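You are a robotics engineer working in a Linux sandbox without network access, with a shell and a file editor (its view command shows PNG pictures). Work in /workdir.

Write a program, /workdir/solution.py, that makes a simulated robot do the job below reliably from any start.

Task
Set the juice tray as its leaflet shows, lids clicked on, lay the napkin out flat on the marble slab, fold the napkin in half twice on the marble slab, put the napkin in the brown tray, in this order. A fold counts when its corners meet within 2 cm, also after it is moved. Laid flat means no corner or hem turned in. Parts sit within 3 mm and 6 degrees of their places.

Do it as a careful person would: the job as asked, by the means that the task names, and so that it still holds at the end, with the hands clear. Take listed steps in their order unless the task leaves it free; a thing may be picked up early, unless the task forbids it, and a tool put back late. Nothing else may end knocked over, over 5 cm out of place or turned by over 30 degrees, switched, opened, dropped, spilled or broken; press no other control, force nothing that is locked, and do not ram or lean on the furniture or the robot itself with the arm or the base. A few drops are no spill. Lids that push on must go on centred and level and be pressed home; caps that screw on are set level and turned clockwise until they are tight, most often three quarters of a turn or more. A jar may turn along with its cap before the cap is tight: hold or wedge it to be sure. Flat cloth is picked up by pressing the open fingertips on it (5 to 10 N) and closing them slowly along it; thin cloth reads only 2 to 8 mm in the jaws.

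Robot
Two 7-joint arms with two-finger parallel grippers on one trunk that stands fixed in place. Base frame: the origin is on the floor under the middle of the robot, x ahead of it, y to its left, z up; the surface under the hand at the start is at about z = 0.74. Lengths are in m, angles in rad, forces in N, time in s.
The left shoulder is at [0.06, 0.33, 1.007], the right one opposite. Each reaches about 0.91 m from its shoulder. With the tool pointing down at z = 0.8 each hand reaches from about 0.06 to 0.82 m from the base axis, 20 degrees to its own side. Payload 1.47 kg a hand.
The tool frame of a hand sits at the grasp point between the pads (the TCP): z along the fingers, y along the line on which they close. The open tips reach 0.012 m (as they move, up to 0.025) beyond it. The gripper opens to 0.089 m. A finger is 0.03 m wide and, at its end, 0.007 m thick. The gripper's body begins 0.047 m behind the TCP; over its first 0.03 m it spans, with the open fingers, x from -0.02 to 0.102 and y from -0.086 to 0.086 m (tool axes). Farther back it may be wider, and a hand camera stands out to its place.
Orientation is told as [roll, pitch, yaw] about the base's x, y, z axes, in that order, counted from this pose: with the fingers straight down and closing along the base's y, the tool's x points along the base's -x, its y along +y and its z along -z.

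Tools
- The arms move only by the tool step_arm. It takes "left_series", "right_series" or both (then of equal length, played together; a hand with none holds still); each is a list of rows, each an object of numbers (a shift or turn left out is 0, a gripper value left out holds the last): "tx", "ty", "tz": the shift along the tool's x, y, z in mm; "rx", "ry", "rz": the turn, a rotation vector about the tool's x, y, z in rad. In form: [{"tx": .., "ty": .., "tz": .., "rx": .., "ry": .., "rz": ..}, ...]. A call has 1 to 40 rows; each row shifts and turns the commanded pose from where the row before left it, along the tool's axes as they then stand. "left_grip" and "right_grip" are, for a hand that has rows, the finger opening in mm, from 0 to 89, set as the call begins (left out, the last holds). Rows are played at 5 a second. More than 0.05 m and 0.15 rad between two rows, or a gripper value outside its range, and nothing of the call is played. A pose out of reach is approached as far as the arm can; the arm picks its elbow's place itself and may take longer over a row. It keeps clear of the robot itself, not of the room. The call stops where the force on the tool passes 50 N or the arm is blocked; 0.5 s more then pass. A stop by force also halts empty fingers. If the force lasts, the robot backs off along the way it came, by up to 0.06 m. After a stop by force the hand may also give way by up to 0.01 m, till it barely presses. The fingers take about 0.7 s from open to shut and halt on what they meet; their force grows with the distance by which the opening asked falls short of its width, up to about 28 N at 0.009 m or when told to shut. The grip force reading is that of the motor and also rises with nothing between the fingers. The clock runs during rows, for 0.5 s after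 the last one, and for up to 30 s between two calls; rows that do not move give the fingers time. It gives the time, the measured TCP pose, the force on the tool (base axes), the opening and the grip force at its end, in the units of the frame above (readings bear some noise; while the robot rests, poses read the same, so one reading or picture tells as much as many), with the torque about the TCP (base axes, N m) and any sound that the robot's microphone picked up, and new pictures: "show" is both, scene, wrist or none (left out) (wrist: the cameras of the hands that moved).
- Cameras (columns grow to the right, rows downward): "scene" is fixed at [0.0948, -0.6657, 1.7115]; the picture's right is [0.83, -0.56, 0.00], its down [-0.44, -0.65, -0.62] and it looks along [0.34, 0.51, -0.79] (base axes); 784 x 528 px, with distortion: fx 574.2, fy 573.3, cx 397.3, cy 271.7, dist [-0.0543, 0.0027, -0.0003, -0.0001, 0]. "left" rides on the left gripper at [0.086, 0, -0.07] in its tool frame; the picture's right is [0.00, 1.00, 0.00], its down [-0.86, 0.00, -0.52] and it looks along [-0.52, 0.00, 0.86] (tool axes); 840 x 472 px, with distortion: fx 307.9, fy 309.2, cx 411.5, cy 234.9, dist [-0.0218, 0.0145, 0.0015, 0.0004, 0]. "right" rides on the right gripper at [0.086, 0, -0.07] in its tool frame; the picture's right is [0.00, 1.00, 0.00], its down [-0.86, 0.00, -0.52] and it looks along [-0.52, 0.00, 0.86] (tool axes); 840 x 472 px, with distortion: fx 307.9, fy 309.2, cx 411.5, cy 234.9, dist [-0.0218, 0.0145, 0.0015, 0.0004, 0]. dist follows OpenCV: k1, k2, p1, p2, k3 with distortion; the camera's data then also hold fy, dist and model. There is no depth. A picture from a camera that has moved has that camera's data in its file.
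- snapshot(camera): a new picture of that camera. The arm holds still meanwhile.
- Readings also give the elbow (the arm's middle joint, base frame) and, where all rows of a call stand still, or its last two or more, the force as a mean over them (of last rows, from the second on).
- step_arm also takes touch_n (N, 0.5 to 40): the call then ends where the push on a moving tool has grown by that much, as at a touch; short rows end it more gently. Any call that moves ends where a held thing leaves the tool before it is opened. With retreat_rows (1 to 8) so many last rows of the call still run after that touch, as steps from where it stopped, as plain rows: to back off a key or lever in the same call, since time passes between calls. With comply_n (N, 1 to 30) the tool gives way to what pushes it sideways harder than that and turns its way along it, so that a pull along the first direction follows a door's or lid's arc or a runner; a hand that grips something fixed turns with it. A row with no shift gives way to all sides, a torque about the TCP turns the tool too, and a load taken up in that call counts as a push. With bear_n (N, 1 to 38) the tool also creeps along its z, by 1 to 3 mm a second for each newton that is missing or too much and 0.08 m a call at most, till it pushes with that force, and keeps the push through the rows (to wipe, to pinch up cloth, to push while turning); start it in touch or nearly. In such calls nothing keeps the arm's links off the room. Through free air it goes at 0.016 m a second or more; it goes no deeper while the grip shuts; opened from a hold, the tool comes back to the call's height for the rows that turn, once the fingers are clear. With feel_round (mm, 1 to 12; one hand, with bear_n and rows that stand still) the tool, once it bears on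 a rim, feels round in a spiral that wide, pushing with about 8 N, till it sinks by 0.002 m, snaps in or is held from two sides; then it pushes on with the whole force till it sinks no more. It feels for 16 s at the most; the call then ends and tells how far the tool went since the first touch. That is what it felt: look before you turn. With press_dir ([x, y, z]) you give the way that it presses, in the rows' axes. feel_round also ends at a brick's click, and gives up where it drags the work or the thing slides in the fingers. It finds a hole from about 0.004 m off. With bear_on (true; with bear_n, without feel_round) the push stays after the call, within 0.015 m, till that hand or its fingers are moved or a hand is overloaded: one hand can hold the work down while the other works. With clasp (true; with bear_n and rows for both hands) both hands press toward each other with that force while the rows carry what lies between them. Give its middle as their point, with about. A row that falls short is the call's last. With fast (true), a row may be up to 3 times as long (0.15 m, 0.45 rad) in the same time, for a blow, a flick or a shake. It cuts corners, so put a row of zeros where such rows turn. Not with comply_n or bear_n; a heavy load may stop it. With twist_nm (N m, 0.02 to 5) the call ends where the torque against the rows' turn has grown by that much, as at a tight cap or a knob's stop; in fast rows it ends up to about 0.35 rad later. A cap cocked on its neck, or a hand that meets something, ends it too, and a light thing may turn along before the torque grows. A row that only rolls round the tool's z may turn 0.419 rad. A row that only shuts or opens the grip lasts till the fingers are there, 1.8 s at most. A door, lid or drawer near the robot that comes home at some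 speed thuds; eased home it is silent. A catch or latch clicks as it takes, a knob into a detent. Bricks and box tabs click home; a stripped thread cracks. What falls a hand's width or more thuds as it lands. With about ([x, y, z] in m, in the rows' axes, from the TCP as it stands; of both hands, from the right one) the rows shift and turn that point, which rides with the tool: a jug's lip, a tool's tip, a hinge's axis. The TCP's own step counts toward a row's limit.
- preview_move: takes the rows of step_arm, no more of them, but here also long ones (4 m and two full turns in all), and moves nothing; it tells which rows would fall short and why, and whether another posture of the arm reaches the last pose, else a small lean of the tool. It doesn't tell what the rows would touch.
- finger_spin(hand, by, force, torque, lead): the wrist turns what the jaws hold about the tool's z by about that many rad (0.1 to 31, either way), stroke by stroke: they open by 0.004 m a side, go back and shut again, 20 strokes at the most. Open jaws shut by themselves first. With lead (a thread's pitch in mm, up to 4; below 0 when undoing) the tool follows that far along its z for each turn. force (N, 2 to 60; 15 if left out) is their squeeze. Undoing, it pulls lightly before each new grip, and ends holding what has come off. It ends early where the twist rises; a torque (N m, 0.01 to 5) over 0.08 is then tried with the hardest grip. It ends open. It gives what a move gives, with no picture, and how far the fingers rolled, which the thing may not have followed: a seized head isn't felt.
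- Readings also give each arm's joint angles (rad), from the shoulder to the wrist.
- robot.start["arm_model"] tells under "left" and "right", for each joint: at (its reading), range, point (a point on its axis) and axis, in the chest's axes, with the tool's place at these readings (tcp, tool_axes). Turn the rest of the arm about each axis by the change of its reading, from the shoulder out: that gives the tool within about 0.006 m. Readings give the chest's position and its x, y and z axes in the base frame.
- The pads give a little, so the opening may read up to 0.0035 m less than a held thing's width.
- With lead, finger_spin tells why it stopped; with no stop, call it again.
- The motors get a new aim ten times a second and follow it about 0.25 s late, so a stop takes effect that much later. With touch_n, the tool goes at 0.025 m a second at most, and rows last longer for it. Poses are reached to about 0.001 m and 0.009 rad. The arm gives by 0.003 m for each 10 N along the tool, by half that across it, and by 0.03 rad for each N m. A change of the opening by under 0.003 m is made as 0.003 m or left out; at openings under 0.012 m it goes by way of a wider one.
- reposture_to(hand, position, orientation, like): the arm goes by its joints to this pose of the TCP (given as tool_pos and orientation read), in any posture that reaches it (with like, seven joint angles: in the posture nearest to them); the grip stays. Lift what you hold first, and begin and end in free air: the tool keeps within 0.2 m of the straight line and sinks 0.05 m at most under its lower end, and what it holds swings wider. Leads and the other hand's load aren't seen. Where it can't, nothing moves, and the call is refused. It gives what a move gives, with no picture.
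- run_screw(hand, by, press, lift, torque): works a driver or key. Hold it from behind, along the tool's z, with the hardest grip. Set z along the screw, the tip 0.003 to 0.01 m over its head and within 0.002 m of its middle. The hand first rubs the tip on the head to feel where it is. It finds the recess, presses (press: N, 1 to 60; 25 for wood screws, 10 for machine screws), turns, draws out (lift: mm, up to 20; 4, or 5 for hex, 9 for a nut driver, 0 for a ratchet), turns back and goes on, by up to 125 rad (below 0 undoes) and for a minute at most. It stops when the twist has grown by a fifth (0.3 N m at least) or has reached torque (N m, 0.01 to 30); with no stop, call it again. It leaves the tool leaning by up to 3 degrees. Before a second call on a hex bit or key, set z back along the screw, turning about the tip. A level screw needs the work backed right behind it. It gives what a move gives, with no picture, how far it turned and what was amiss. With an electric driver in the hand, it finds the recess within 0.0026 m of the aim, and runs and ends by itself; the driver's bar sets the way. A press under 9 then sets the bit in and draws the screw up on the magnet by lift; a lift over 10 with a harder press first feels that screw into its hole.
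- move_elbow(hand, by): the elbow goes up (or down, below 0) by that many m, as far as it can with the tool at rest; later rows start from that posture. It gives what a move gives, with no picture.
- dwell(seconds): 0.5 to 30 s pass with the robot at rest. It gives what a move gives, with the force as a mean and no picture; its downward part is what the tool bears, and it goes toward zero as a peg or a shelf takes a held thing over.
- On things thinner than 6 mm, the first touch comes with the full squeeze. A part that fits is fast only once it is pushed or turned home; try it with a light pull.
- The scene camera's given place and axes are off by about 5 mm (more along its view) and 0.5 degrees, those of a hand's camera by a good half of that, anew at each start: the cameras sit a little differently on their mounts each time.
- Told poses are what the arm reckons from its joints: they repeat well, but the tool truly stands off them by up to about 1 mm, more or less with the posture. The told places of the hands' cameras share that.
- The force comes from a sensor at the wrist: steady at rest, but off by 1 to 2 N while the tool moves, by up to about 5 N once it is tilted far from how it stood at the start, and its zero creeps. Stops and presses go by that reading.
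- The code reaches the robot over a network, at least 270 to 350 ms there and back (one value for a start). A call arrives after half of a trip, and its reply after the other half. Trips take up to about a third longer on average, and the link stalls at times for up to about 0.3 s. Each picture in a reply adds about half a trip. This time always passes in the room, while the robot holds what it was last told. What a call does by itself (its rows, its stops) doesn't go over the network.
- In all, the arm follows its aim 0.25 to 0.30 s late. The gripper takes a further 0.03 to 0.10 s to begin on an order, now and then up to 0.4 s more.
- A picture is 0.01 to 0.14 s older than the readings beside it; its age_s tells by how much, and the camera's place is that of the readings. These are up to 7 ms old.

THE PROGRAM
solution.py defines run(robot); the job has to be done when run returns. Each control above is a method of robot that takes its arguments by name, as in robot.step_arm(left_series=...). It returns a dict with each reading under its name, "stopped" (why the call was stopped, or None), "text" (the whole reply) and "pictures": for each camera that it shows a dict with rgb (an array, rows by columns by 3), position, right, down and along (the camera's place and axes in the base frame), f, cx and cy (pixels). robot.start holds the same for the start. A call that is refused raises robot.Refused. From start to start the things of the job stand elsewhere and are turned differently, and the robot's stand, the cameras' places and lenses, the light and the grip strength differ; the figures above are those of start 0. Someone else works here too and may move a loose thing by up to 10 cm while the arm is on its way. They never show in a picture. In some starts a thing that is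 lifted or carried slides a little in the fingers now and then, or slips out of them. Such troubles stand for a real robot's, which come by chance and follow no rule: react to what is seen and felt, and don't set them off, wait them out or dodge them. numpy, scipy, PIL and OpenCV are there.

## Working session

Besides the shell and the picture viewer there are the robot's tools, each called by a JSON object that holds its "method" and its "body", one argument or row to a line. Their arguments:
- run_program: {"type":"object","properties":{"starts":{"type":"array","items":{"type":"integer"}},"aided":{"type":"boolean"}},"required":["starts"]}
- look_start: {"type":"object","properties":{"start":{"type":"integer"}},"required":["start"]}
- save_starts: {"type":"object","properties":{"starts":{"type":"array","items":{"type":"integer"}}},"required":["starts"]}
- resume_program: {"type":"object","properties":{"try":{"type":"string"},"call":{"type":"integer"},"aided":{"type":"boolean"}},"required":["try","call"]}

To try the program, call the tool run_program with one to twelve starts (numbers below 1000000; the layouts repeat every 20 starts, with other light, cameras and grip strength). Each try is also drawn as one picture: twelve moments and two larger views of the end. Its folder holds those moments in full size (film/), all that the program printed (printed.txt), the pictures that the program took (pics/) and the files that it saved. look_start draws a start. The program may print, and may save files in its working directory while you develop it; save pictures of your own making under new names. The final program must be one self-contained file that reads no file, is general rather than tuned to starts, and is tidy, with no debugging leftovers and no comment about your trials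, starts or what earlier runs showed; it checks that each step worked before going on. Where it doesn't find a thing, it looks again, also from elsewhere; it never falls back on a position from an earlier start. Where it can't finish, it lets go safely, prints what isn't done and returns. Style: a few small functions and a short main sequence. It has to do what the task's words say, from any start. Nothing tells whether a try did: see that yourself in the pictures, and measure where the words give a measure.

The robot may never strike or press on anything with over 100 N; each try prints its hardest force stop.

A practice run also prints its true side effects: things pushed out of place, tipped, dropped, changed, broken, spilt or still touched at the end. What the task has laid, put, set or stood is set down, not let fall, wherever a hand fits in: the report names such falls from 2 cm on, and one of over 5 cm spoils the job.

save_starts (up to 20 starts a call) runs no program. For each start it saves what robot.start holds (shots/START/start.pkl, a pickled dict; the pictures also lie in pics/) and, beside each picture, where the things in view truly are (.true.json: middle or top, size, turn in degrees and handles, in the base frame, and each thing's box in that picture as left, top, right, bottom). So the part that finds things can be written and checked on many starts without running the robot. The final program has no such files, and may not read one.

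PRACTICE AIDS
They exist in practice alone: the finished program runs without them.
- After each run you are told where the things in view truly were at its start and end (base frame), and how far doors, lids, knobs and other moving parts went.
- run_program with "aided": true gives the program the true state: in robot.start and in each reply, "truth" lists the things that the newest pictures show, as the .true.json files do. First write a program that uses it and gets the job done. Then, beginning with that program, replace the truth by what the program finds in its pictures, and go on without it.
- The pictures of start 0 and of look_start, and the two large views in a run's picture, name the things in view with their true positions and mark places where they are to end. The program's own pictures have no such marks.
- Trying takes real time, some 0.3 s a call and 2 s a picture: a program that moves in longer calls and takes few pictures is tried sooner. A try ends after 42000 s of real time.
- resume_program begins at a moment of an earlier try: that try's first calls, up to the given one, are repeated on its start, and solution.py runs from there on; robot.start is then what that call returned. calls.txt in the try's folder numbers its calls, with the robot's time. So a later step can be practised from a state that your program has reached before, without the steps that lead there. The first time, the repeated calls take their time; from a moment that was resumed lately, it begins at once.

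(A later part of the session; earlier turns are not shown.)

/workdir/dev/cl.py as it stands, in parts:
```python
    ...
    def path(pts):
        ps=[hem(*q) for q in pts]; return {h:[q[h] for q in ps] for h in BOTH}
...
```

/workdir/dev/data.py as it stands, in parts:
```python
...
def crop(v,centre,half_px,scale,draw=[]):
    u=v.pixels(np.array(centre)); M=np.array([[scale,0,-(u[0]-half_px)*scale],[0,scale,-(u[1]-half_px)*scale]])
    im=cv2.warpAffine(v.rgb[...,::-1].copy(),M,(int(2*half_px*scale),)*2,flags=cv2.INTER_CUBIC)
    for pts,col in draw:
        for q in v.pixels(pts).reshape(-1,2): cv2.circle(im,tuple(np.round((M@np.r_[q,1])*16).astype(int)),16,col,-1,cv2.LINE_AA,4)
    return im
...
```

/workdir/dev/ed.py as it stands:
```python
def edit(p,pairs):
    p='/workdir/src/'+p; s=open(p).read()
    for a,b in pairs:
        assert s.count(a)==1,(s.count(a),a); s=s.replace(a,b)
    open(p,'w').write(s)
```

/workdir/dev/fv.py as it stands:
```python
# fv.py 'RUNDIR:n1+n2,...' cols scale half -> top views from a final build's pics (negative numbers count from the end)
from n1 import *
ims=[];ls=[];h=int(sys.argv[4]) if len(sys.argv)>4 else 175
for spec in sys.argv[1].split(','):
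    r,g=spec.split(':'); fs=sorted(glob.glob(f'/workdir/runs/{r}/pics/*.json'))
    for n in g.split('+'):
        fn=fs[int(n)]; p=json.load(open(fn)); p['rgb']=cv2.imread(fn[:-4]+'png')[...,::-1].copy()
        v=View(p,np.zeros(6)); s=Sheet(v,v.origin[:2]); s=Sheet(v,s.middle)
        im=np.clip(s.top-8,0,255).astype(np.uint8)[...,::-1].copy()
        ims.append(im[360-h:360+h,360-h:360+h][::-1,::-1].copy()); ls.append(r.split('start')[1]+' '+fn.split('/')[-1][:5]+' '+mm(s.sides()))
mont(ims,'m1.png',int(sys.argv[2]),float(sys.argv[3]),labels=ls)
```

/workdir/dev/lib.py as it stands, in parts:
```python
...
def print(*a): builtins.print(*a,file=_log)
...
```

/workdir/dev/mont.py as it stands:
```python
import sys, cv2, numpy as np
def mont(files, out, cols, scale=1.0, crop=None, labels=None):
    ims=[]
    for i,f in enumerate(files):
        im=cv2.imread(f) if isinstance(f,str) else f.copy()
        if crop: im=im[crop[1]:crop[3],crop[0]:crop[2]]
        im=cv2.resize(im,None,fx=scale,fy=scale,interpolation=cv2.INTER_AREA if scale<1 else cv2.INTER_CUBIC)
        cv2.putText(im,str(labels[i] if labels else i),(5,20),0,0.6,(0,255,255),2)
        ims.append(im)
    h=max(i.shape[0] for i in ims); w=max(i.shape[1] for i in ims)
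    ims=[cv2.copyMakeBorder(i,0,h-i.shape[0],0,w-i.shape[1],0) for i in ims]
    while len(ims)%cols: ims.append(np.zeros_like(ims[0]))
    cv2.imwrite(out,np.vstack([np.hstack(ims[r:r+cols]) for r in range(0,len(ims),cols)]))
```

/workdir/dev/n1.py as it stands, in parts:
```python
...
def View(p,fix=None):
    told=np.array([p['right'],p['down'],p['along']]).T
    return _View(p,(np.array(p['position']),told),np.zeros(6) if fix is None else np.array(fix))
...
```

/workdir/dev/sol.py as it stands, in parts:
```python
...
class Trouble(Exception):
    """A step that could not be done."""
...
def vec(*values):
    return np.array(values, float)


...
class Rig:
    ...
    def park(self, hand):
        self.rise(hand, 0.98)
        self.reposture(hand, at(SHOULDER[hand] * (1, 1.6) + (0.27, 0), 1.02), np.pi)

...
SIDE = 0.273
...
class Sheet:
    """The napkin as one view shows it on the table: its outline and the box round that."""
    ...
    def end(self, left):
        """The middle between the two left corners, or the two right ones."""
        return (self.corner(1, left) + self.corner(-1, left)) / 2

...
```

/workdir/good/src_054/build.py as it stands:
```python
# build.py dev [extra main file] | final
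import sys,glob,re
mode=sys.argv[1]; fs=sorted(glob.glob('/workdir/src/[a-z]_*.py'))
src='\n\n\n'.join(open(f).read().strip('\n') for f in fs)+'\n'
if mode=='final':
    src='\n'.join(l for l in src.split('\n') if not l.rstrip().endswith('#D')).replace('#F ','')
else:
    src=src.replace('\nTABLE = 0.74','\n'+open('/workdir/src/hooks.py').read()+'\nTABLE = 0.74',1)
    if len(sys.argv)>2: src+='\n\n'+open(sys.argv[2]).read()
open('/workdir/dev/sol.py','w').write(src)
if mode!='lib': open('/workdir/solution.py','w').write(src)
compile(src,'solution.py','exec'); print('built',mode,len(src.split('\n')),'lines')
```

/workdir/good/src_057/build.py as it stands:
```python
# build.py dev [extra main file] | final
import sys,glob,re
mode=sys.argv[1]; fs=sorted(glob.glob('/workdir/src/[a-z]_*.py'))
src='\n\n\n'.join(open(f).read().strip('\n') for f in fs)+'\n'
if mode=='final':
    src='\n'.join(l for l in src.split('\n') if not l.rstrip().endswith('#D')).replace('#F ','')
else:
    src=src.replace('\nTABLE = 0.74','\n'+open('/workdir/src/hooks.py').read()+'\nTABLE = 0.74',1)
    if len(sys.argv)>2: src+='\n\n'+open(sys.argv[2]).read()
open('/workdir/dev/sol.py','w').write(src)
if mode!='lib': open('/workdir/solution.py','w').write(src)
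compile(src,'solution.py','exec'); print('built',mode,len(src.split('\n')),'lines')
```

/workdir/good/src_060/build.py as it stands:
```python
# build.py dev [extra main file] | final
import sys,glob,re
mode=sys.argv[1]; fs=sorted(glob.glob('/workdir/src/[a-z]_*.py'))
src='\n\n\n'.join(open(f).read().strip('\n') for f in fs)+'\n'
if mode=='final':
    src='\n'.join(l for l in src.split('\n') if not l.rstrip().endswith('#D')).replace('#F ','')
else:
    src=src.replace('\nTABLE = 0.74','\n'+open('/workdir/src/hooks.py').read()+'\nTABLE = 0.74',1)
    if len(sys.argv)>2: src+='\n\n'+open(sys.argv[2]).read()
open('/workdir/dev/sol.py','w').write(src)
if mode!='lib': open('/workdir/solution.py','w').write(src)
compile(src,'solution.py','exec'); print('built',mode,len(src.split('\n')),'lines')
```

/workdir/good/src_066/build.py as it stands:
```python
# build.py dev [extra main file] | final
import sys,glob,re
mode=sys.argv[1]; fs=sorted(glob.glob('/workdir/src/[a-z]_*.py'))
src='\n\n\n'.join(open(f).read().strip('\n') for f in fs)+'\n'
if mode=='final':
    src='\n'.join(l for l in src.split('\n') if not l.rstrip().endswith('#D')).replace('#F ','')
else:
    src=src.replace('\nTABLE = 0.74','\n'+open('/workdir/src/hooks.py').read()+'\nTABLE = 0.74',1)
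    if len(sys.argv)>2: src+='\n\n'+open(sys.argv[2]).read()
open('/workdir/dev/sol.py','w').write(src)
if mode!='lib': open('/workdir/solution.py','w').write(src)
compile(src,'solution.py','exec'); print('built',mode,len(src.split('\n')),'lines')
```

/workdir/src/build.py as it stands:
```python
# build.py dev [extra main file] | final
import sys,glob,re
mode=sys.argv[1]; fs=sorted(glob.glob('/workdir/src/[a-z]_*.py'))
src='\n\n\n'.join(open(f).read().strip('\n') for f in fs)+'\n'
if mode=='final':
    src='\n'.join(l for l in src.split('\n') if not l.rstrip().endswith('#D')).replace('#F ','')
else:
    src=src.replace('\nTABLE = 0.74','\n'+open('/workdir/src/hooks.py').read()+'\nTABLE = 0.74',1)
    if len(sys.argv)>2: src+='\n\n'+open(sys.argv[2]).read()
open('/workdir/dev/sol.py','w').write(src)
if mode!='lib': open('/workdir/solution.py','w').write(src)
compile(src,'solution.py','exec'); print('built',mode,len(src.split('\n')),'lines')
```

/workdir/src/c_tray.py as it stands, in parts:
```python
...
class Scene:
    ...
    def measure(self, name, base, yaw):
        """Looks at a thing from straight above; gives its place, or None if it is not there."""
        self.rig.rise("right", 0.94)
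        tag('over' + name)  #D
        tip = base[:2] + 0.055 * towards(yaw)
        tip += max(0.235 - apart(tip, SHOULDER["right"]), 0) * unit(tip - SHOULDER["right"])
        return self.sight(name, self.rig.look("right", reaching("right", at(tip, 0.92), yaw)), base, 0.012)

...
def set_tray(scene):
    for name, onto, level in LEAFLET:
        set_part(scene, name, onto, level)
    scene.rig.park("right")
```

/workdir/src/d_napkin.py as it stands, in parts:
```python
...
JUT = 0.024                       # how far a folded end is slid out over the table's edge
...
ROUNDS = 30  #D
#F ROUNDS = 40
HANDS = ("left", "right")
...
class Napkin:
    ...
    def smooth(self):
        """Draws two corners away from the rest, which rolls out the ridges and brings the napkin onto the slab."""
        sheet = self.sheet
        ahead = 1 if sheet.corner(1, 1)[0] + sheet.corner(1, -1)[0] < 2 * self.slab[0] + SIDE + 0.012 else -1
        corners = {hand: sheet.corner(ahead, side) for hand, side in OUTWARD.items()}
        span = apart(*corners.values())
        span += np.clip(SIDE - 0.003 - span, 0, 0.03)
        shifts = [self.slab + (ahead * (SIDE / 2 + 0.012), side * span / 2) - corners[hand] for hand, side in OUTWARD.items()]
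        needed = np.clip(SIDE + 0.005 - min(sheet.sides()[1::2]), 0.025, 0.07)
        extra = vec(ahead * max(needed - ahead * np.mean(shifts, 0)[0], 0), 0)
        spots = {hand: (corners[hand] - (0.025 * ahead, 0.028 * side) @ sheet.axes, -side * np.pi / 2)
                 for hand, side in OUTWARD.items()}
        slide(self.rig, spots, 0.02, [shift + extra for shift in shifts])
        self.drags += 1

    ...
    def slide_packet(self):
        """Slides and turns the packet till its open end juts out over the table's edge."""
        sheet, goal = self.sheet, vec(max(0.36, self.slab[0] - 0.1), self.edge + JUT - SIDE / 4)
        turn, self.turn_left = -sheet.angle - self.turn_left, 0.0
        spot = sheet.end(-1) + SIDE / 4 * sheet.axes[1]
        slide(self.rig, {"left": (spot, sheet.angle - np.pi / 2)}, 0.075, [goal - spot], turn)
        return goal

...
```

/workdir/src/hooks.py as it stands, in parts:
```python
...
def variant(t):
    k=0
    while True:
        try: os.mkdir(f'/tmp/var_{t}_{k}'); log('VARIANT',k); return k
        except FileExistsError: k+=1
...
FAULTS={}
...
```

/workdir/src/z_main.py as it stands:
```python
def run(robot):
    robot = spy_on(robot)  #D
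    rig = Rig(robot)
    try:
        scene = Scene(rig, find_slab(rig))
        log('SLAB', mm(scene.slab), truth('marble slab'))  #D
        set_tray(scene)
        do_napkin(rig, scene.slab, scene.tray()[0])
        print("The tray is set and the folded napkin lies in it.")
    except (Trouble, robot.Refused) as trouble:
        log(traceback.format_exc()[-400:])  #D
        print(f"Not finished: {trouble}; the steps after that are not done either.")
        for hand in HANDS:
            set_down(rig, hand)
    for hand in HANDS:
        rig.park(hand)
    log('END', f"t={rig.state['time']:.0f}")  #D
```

View /workdir/dev/m2.png

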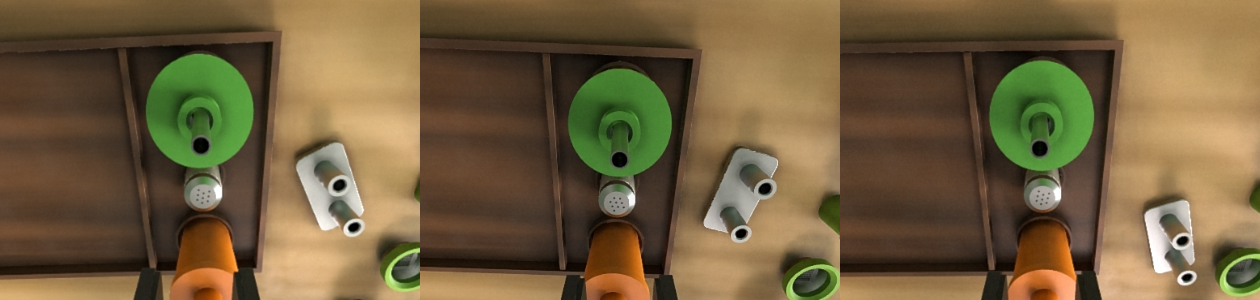

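View /workdir/dev/m1.png

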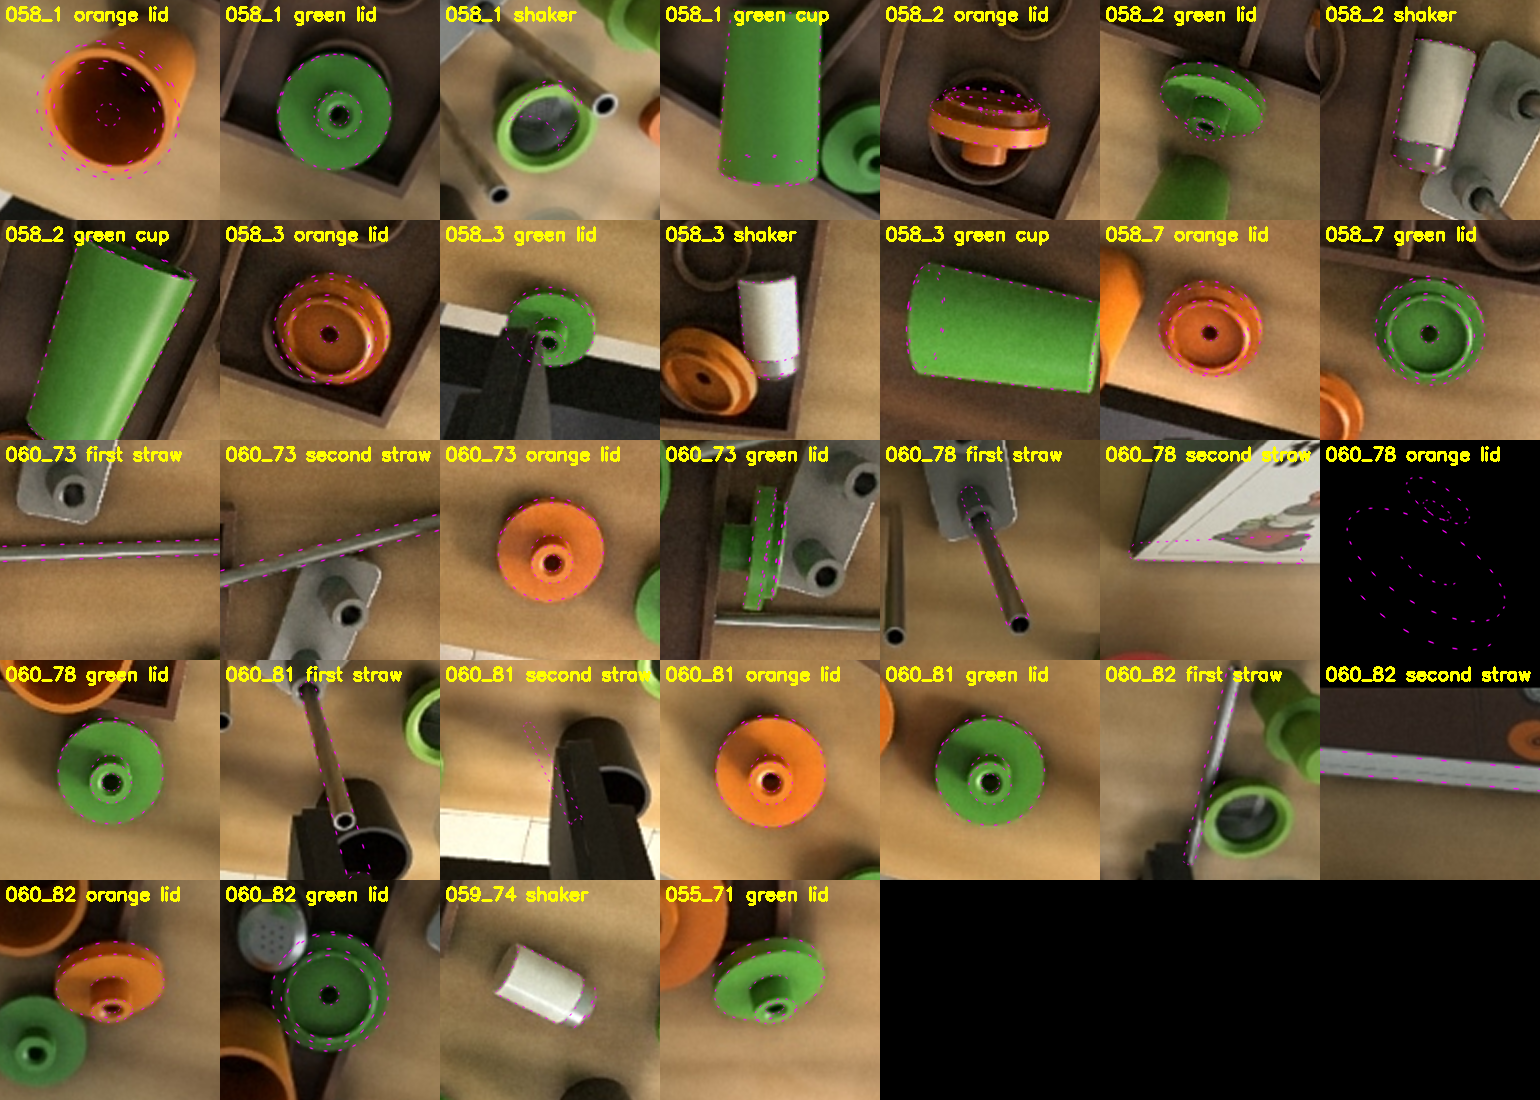

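```bash
cd /workdir && python src/build.py lib && cd dev && python fv.py "067_start106:$(seq -s+ 60 91)" 8 0.42 190
```

```text
built lib 1484 lines
```

View /workdir/dev/m1.png

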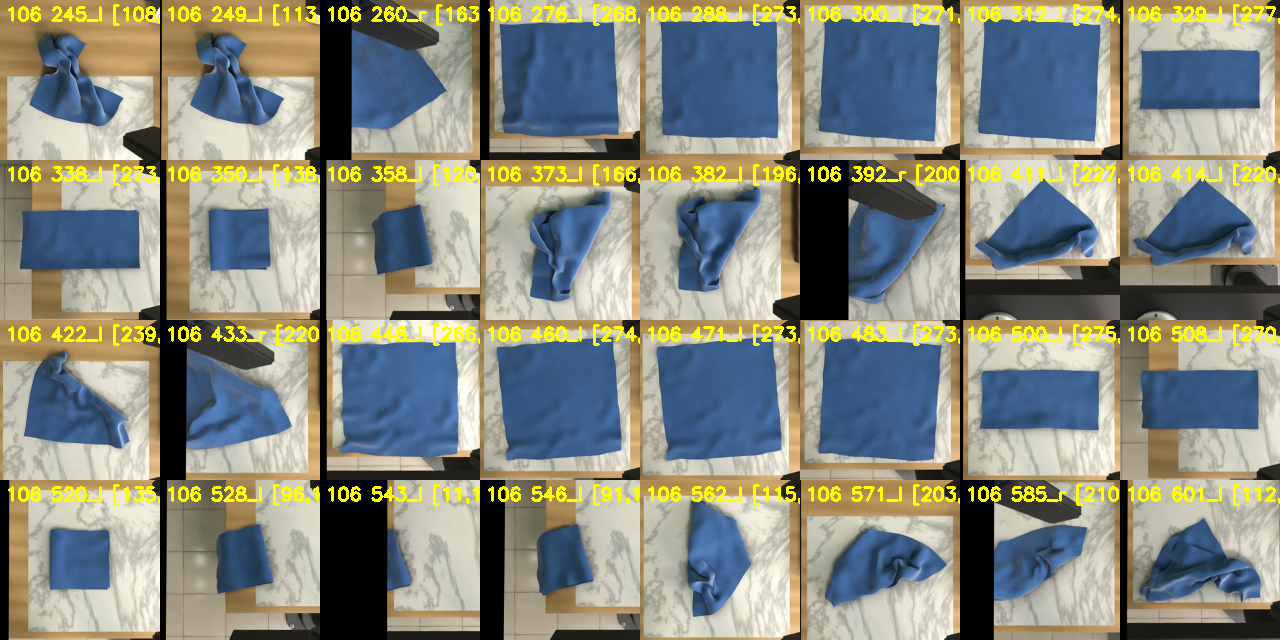

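```bash
cd /workdir/dev && cat > fe.py <<'E'
# fe.py RUNDIR slabx slaby n1 n2 ... : sheets of a final build's pictures (by call number)
from n1 import *
r=sys.argv[1]; slab=vec(float(sys.argv[2]),float(sys.argv[3]))
def load(n):
    fn=glob.glob(f'/workdir/runs/{r}/pics/{int(n):03d}_*.json')[0]; p=json.load(open(fn)); p['rgb']=cv2.imread(fn[:-4]+'png')[...,::-1].copy(); return View(p)
s=Sheet(load(sys.argv[4]),slab+(0,0.2)); pr,y=np.median(s.blueness[220:500],0),s.points[0,:,1]
e=y[(ndimage.gaussian_filter1d(pr,2,order=1)*(abs(y-slab[1]-0.28)<0.1)).argmax()]; print('edge',mm(e),mm(e-slab[1]))
for n in sys.argv[5:]:
    s=Sheet(load(n),slab+(0,0.1)); print(n,'mid',mm(s.middle),'size',mm(s.size),'ang',round(s.angle,2),'ends-edge',mm(s.end(-1)[1]-e),mm(s.end(1)[1]-e),'share',round(s.share,3),'fill',round(s.share*SIDE**2/s.size.prod(),2))
E
python fe.py 067_start106 0.415 0.225 242 329 338 350 358 500 508 520 528; sed -n 350,360p ../runs/067_start106/calls.txt | tr '\n' ';'; echo; grep -h "SHEET.*slide_packet\|SHEET.*fold_again" ../runs/066_start{97,99,103}/log.txt | cut -c1-120; grep -h EDGE ../runs/066_start*/log.txt | tr '\n' ' '
```

```text
edge 471 246
329 mid [424,231] size [139,285] ang 0.01 ends-edge -379 -101 share 0.512 fill 0.97
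338 mid [417,357] size [139,284] ang 0.01 ends-edge -255 23 share 0.51 fill 0.96
350 mid [418,281] size [144,143] ang 0.02 ends-edge -260 -122 share 0.265 fill 0.96
358 mid [359,435] size [144,133] ang 0.18 ends-edge -98 22 share 0.226 fill 0.88
500 mid [425,230] size [141,282] ang -0.01 ends-edge -380 -103 share 0.511 fill 0.96
508 mid [415,349] size [139,280] ang 0.0 ends-edge -260 12 share 0.503 fill 0.96
520 mid [415,278] size [142,141] ang 0.0 ends-edge -258 -126 share 0.261 fill 0.97
528 mid [357,436] size [142,134] ang 0.2 ends-edge -97 13 share 0.211 fill 0.83
350 682.0 s step_arm;351 683.9 s step_arm;352 685.6 s step_arm;353 691.6 s step_arm;354 693.3 s step_arm;355 695.1 s step_arm;356 697.4 s step_arm;357 704.1 s step_arm;358 709.9 s step_arm;359 712.0 s step_arm;360 713.3 s step_arm;
  [332] SHEET p74 fold_again mid [420,283] size [142,140] ang 0.02 area 0.255 sides [134,131,137,138] | open 0.26 top 16
  [340] SHEET p75 slide_packet mid [362,429] size [141,133] ang 0.04 area 0.238 sides [130,138,128,127] | open 0.26 top 
  [298] SHEET p65 fold_again mid [417,276] size [142,140] ang 0.01 area 0.253 sides [136,130,135,138] | open 0.26 top 18
  [306] SHEET p66 slide_packet mid [360,426] size [141,136] ang 0.03 area 0.24 sides [132,138,130,128] | open 0.25 top 1
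  [295] SHEET p65 fold_again mid [416,278] size [146,140] ang 0.05 area 0.258 sides [135,132,137,138] | open 0.27 top 18
  [303] SHEET p66 slide_packet mid [362,427] size [143,136] ang 0.02 area 0.244 sides [131,140,130,128] | open 0.25 top 
   EDGE 242    EDGE 244    EDGE 244    EDGE 243    EDGE 245    EDGE 244    EDGE 244    EDGE 245    EDGE 244    EDGE 246    EDGE 245    EDGE 242 
```

```bash
cd /workdir && python - <<'E'
from PIL import Image
import glob
ims=[Image.open(f'/workdir/runs/067_start106/pics/{n}_left.png').convert('RGB').crop((150,0,690,330)) for n in (350,358,520,528)]
W=Image.new('RGB',(2*540,660))
for k,i in enumerate(ims): W.paste(i,(k%2*540,k//2*330))
W.save('/workdir/dev/m2.png')
E
```

```text
(no output)
```

View /workdir/dev/m2.png

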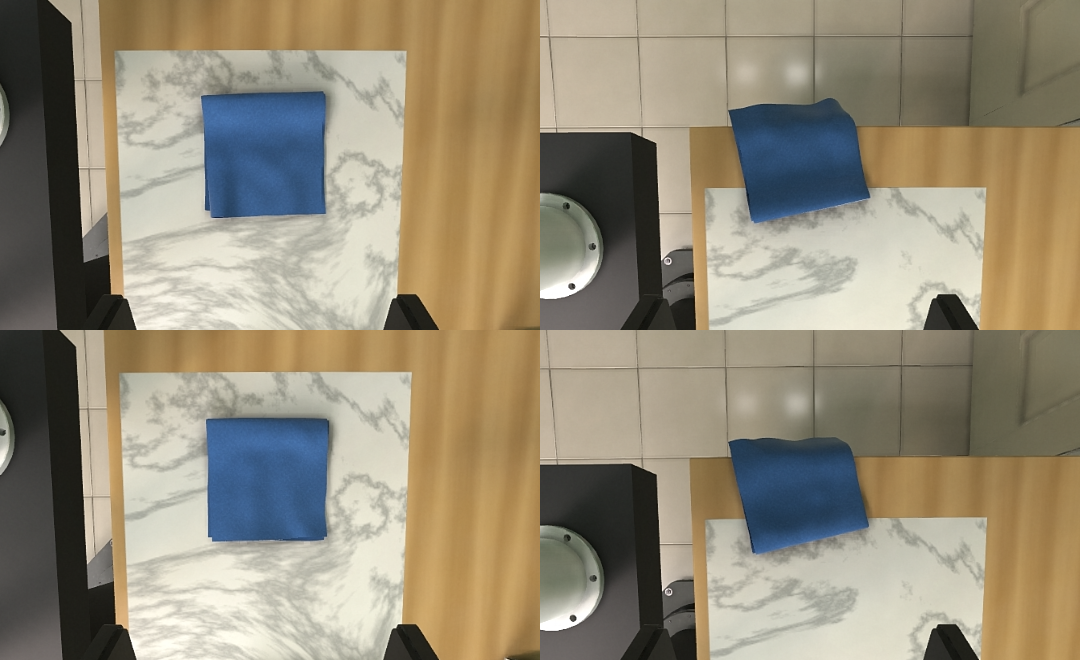

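```bash
cd /workdir && python - <<'E'
import sys; sys.path.insert(0,'dev')
from ed import edit
edit('d_napkin.py',[('''        sheet = self.sheet
        misfit = sheet.size - (depth, width)
        misfit[1] -= max(min(misfit[1], 0), -0.025) * (sheet.end(1)[1] > self.edge)
        return abs(misfit).max() < 0.016 and sheet.share * SIDE ** 2 > 0.88 * sheet.size.prod()
''','''        sheet, droops = self.sheet, self.sheet.end(1)[1] > self.edge
        misfit = sheet.size - (depth, width)
        misfit[1] -= max(min(misfit[1], 0), -0.025) * droops
        return abs(misfit).max() < 0.016 and sheet.share * SIDE ** 2 > 0.88 * sheet.size.prod() - 0.002 * droops
'''),('''        """Slides and turns the packet till its open end juts out over the table's edge."""
        sheet, goal = self.sheet, vec(max(0.36, self.slab[0] - 0.1), self.edge + JUT - SIDE / 4)
        turn, self.turn_left = -sheet.angle - self.turn_left, 0.0
''','''        """Turns the packet's open end to the table's edge; once it is turned, slides that end out over it."""
        sheet, out = self.sheet, -0.04 if self.turn_left else JUT
        goal = vec(max(0.36, self.slab[0] - 0.1), self.edge + out - SIDE / 4)
        turn, self.turn_left = -sheet.angle - self.turn_left, 0.0
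'''),('#F ROUNDS = 40','#F ROUNDS = 60')])
edit('c_tray.py',[('''    scene.rig.park("right")''','''    scene.rig.park("right")


def check_tray(scene):
    """Looks whether the shaker and the straws, which ride on the lids and cups, are still in their places."""
    scene.rig.park("left")
    for name in ("first straw", "shaker", "second straw"):
        if scene.measure(name, scene.places[name], 1.5 * np.pi) is None:
            raise Trouble(f"the {name} is no longer in its place")''')])
edit('z_main.py',[('''        print("The tray is set''','''        check_tray(scene)
        print("The tray is set'''),('''{trouble}; the steps after that are not done either.''','''{trouble}. Any steps after that one are not done either.''')])
E
cat > dev/x_w.py <<'E'
_run = run
def run(robot):
    k = variant(VTAG); r = np.random.default_rng(k + VSEED)
    plan = [('shaker', 'first straw'), ('orange cup', 'green lid'), ('green cup', 'second straw'), ('orange lid', 'shaker'),
            ('shaker', 'green lid'), ('orange cup', 'first straw'), ('green cup', 'orange lid'), ('green lid', 'second straw')][k % 8]
    if any(abs(t['centre'][0] - 0.586) + abs(t['centre'][1] - 0.253) < 0.003 for t in robot.start['truth'] if t['name'] == 'napkin'): plan = ()
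    for name in plan:
        FAULTS[name] = [(1, 'drop', round(r.uniform(0.05, 0.9), 2)) if 'straw' in name else (1, 'fall', (round(r.uniform(0.05, 0.6), 2), round(r.uniform(0.35, 0.7), 2), r.choice([-1.6, 1.6])))]
    _run(robot)
VTAG, VSEED = 'w68', 100
E
python src/build.py dev dev/x_w.py
```

```text
built dev 1506 lines
```

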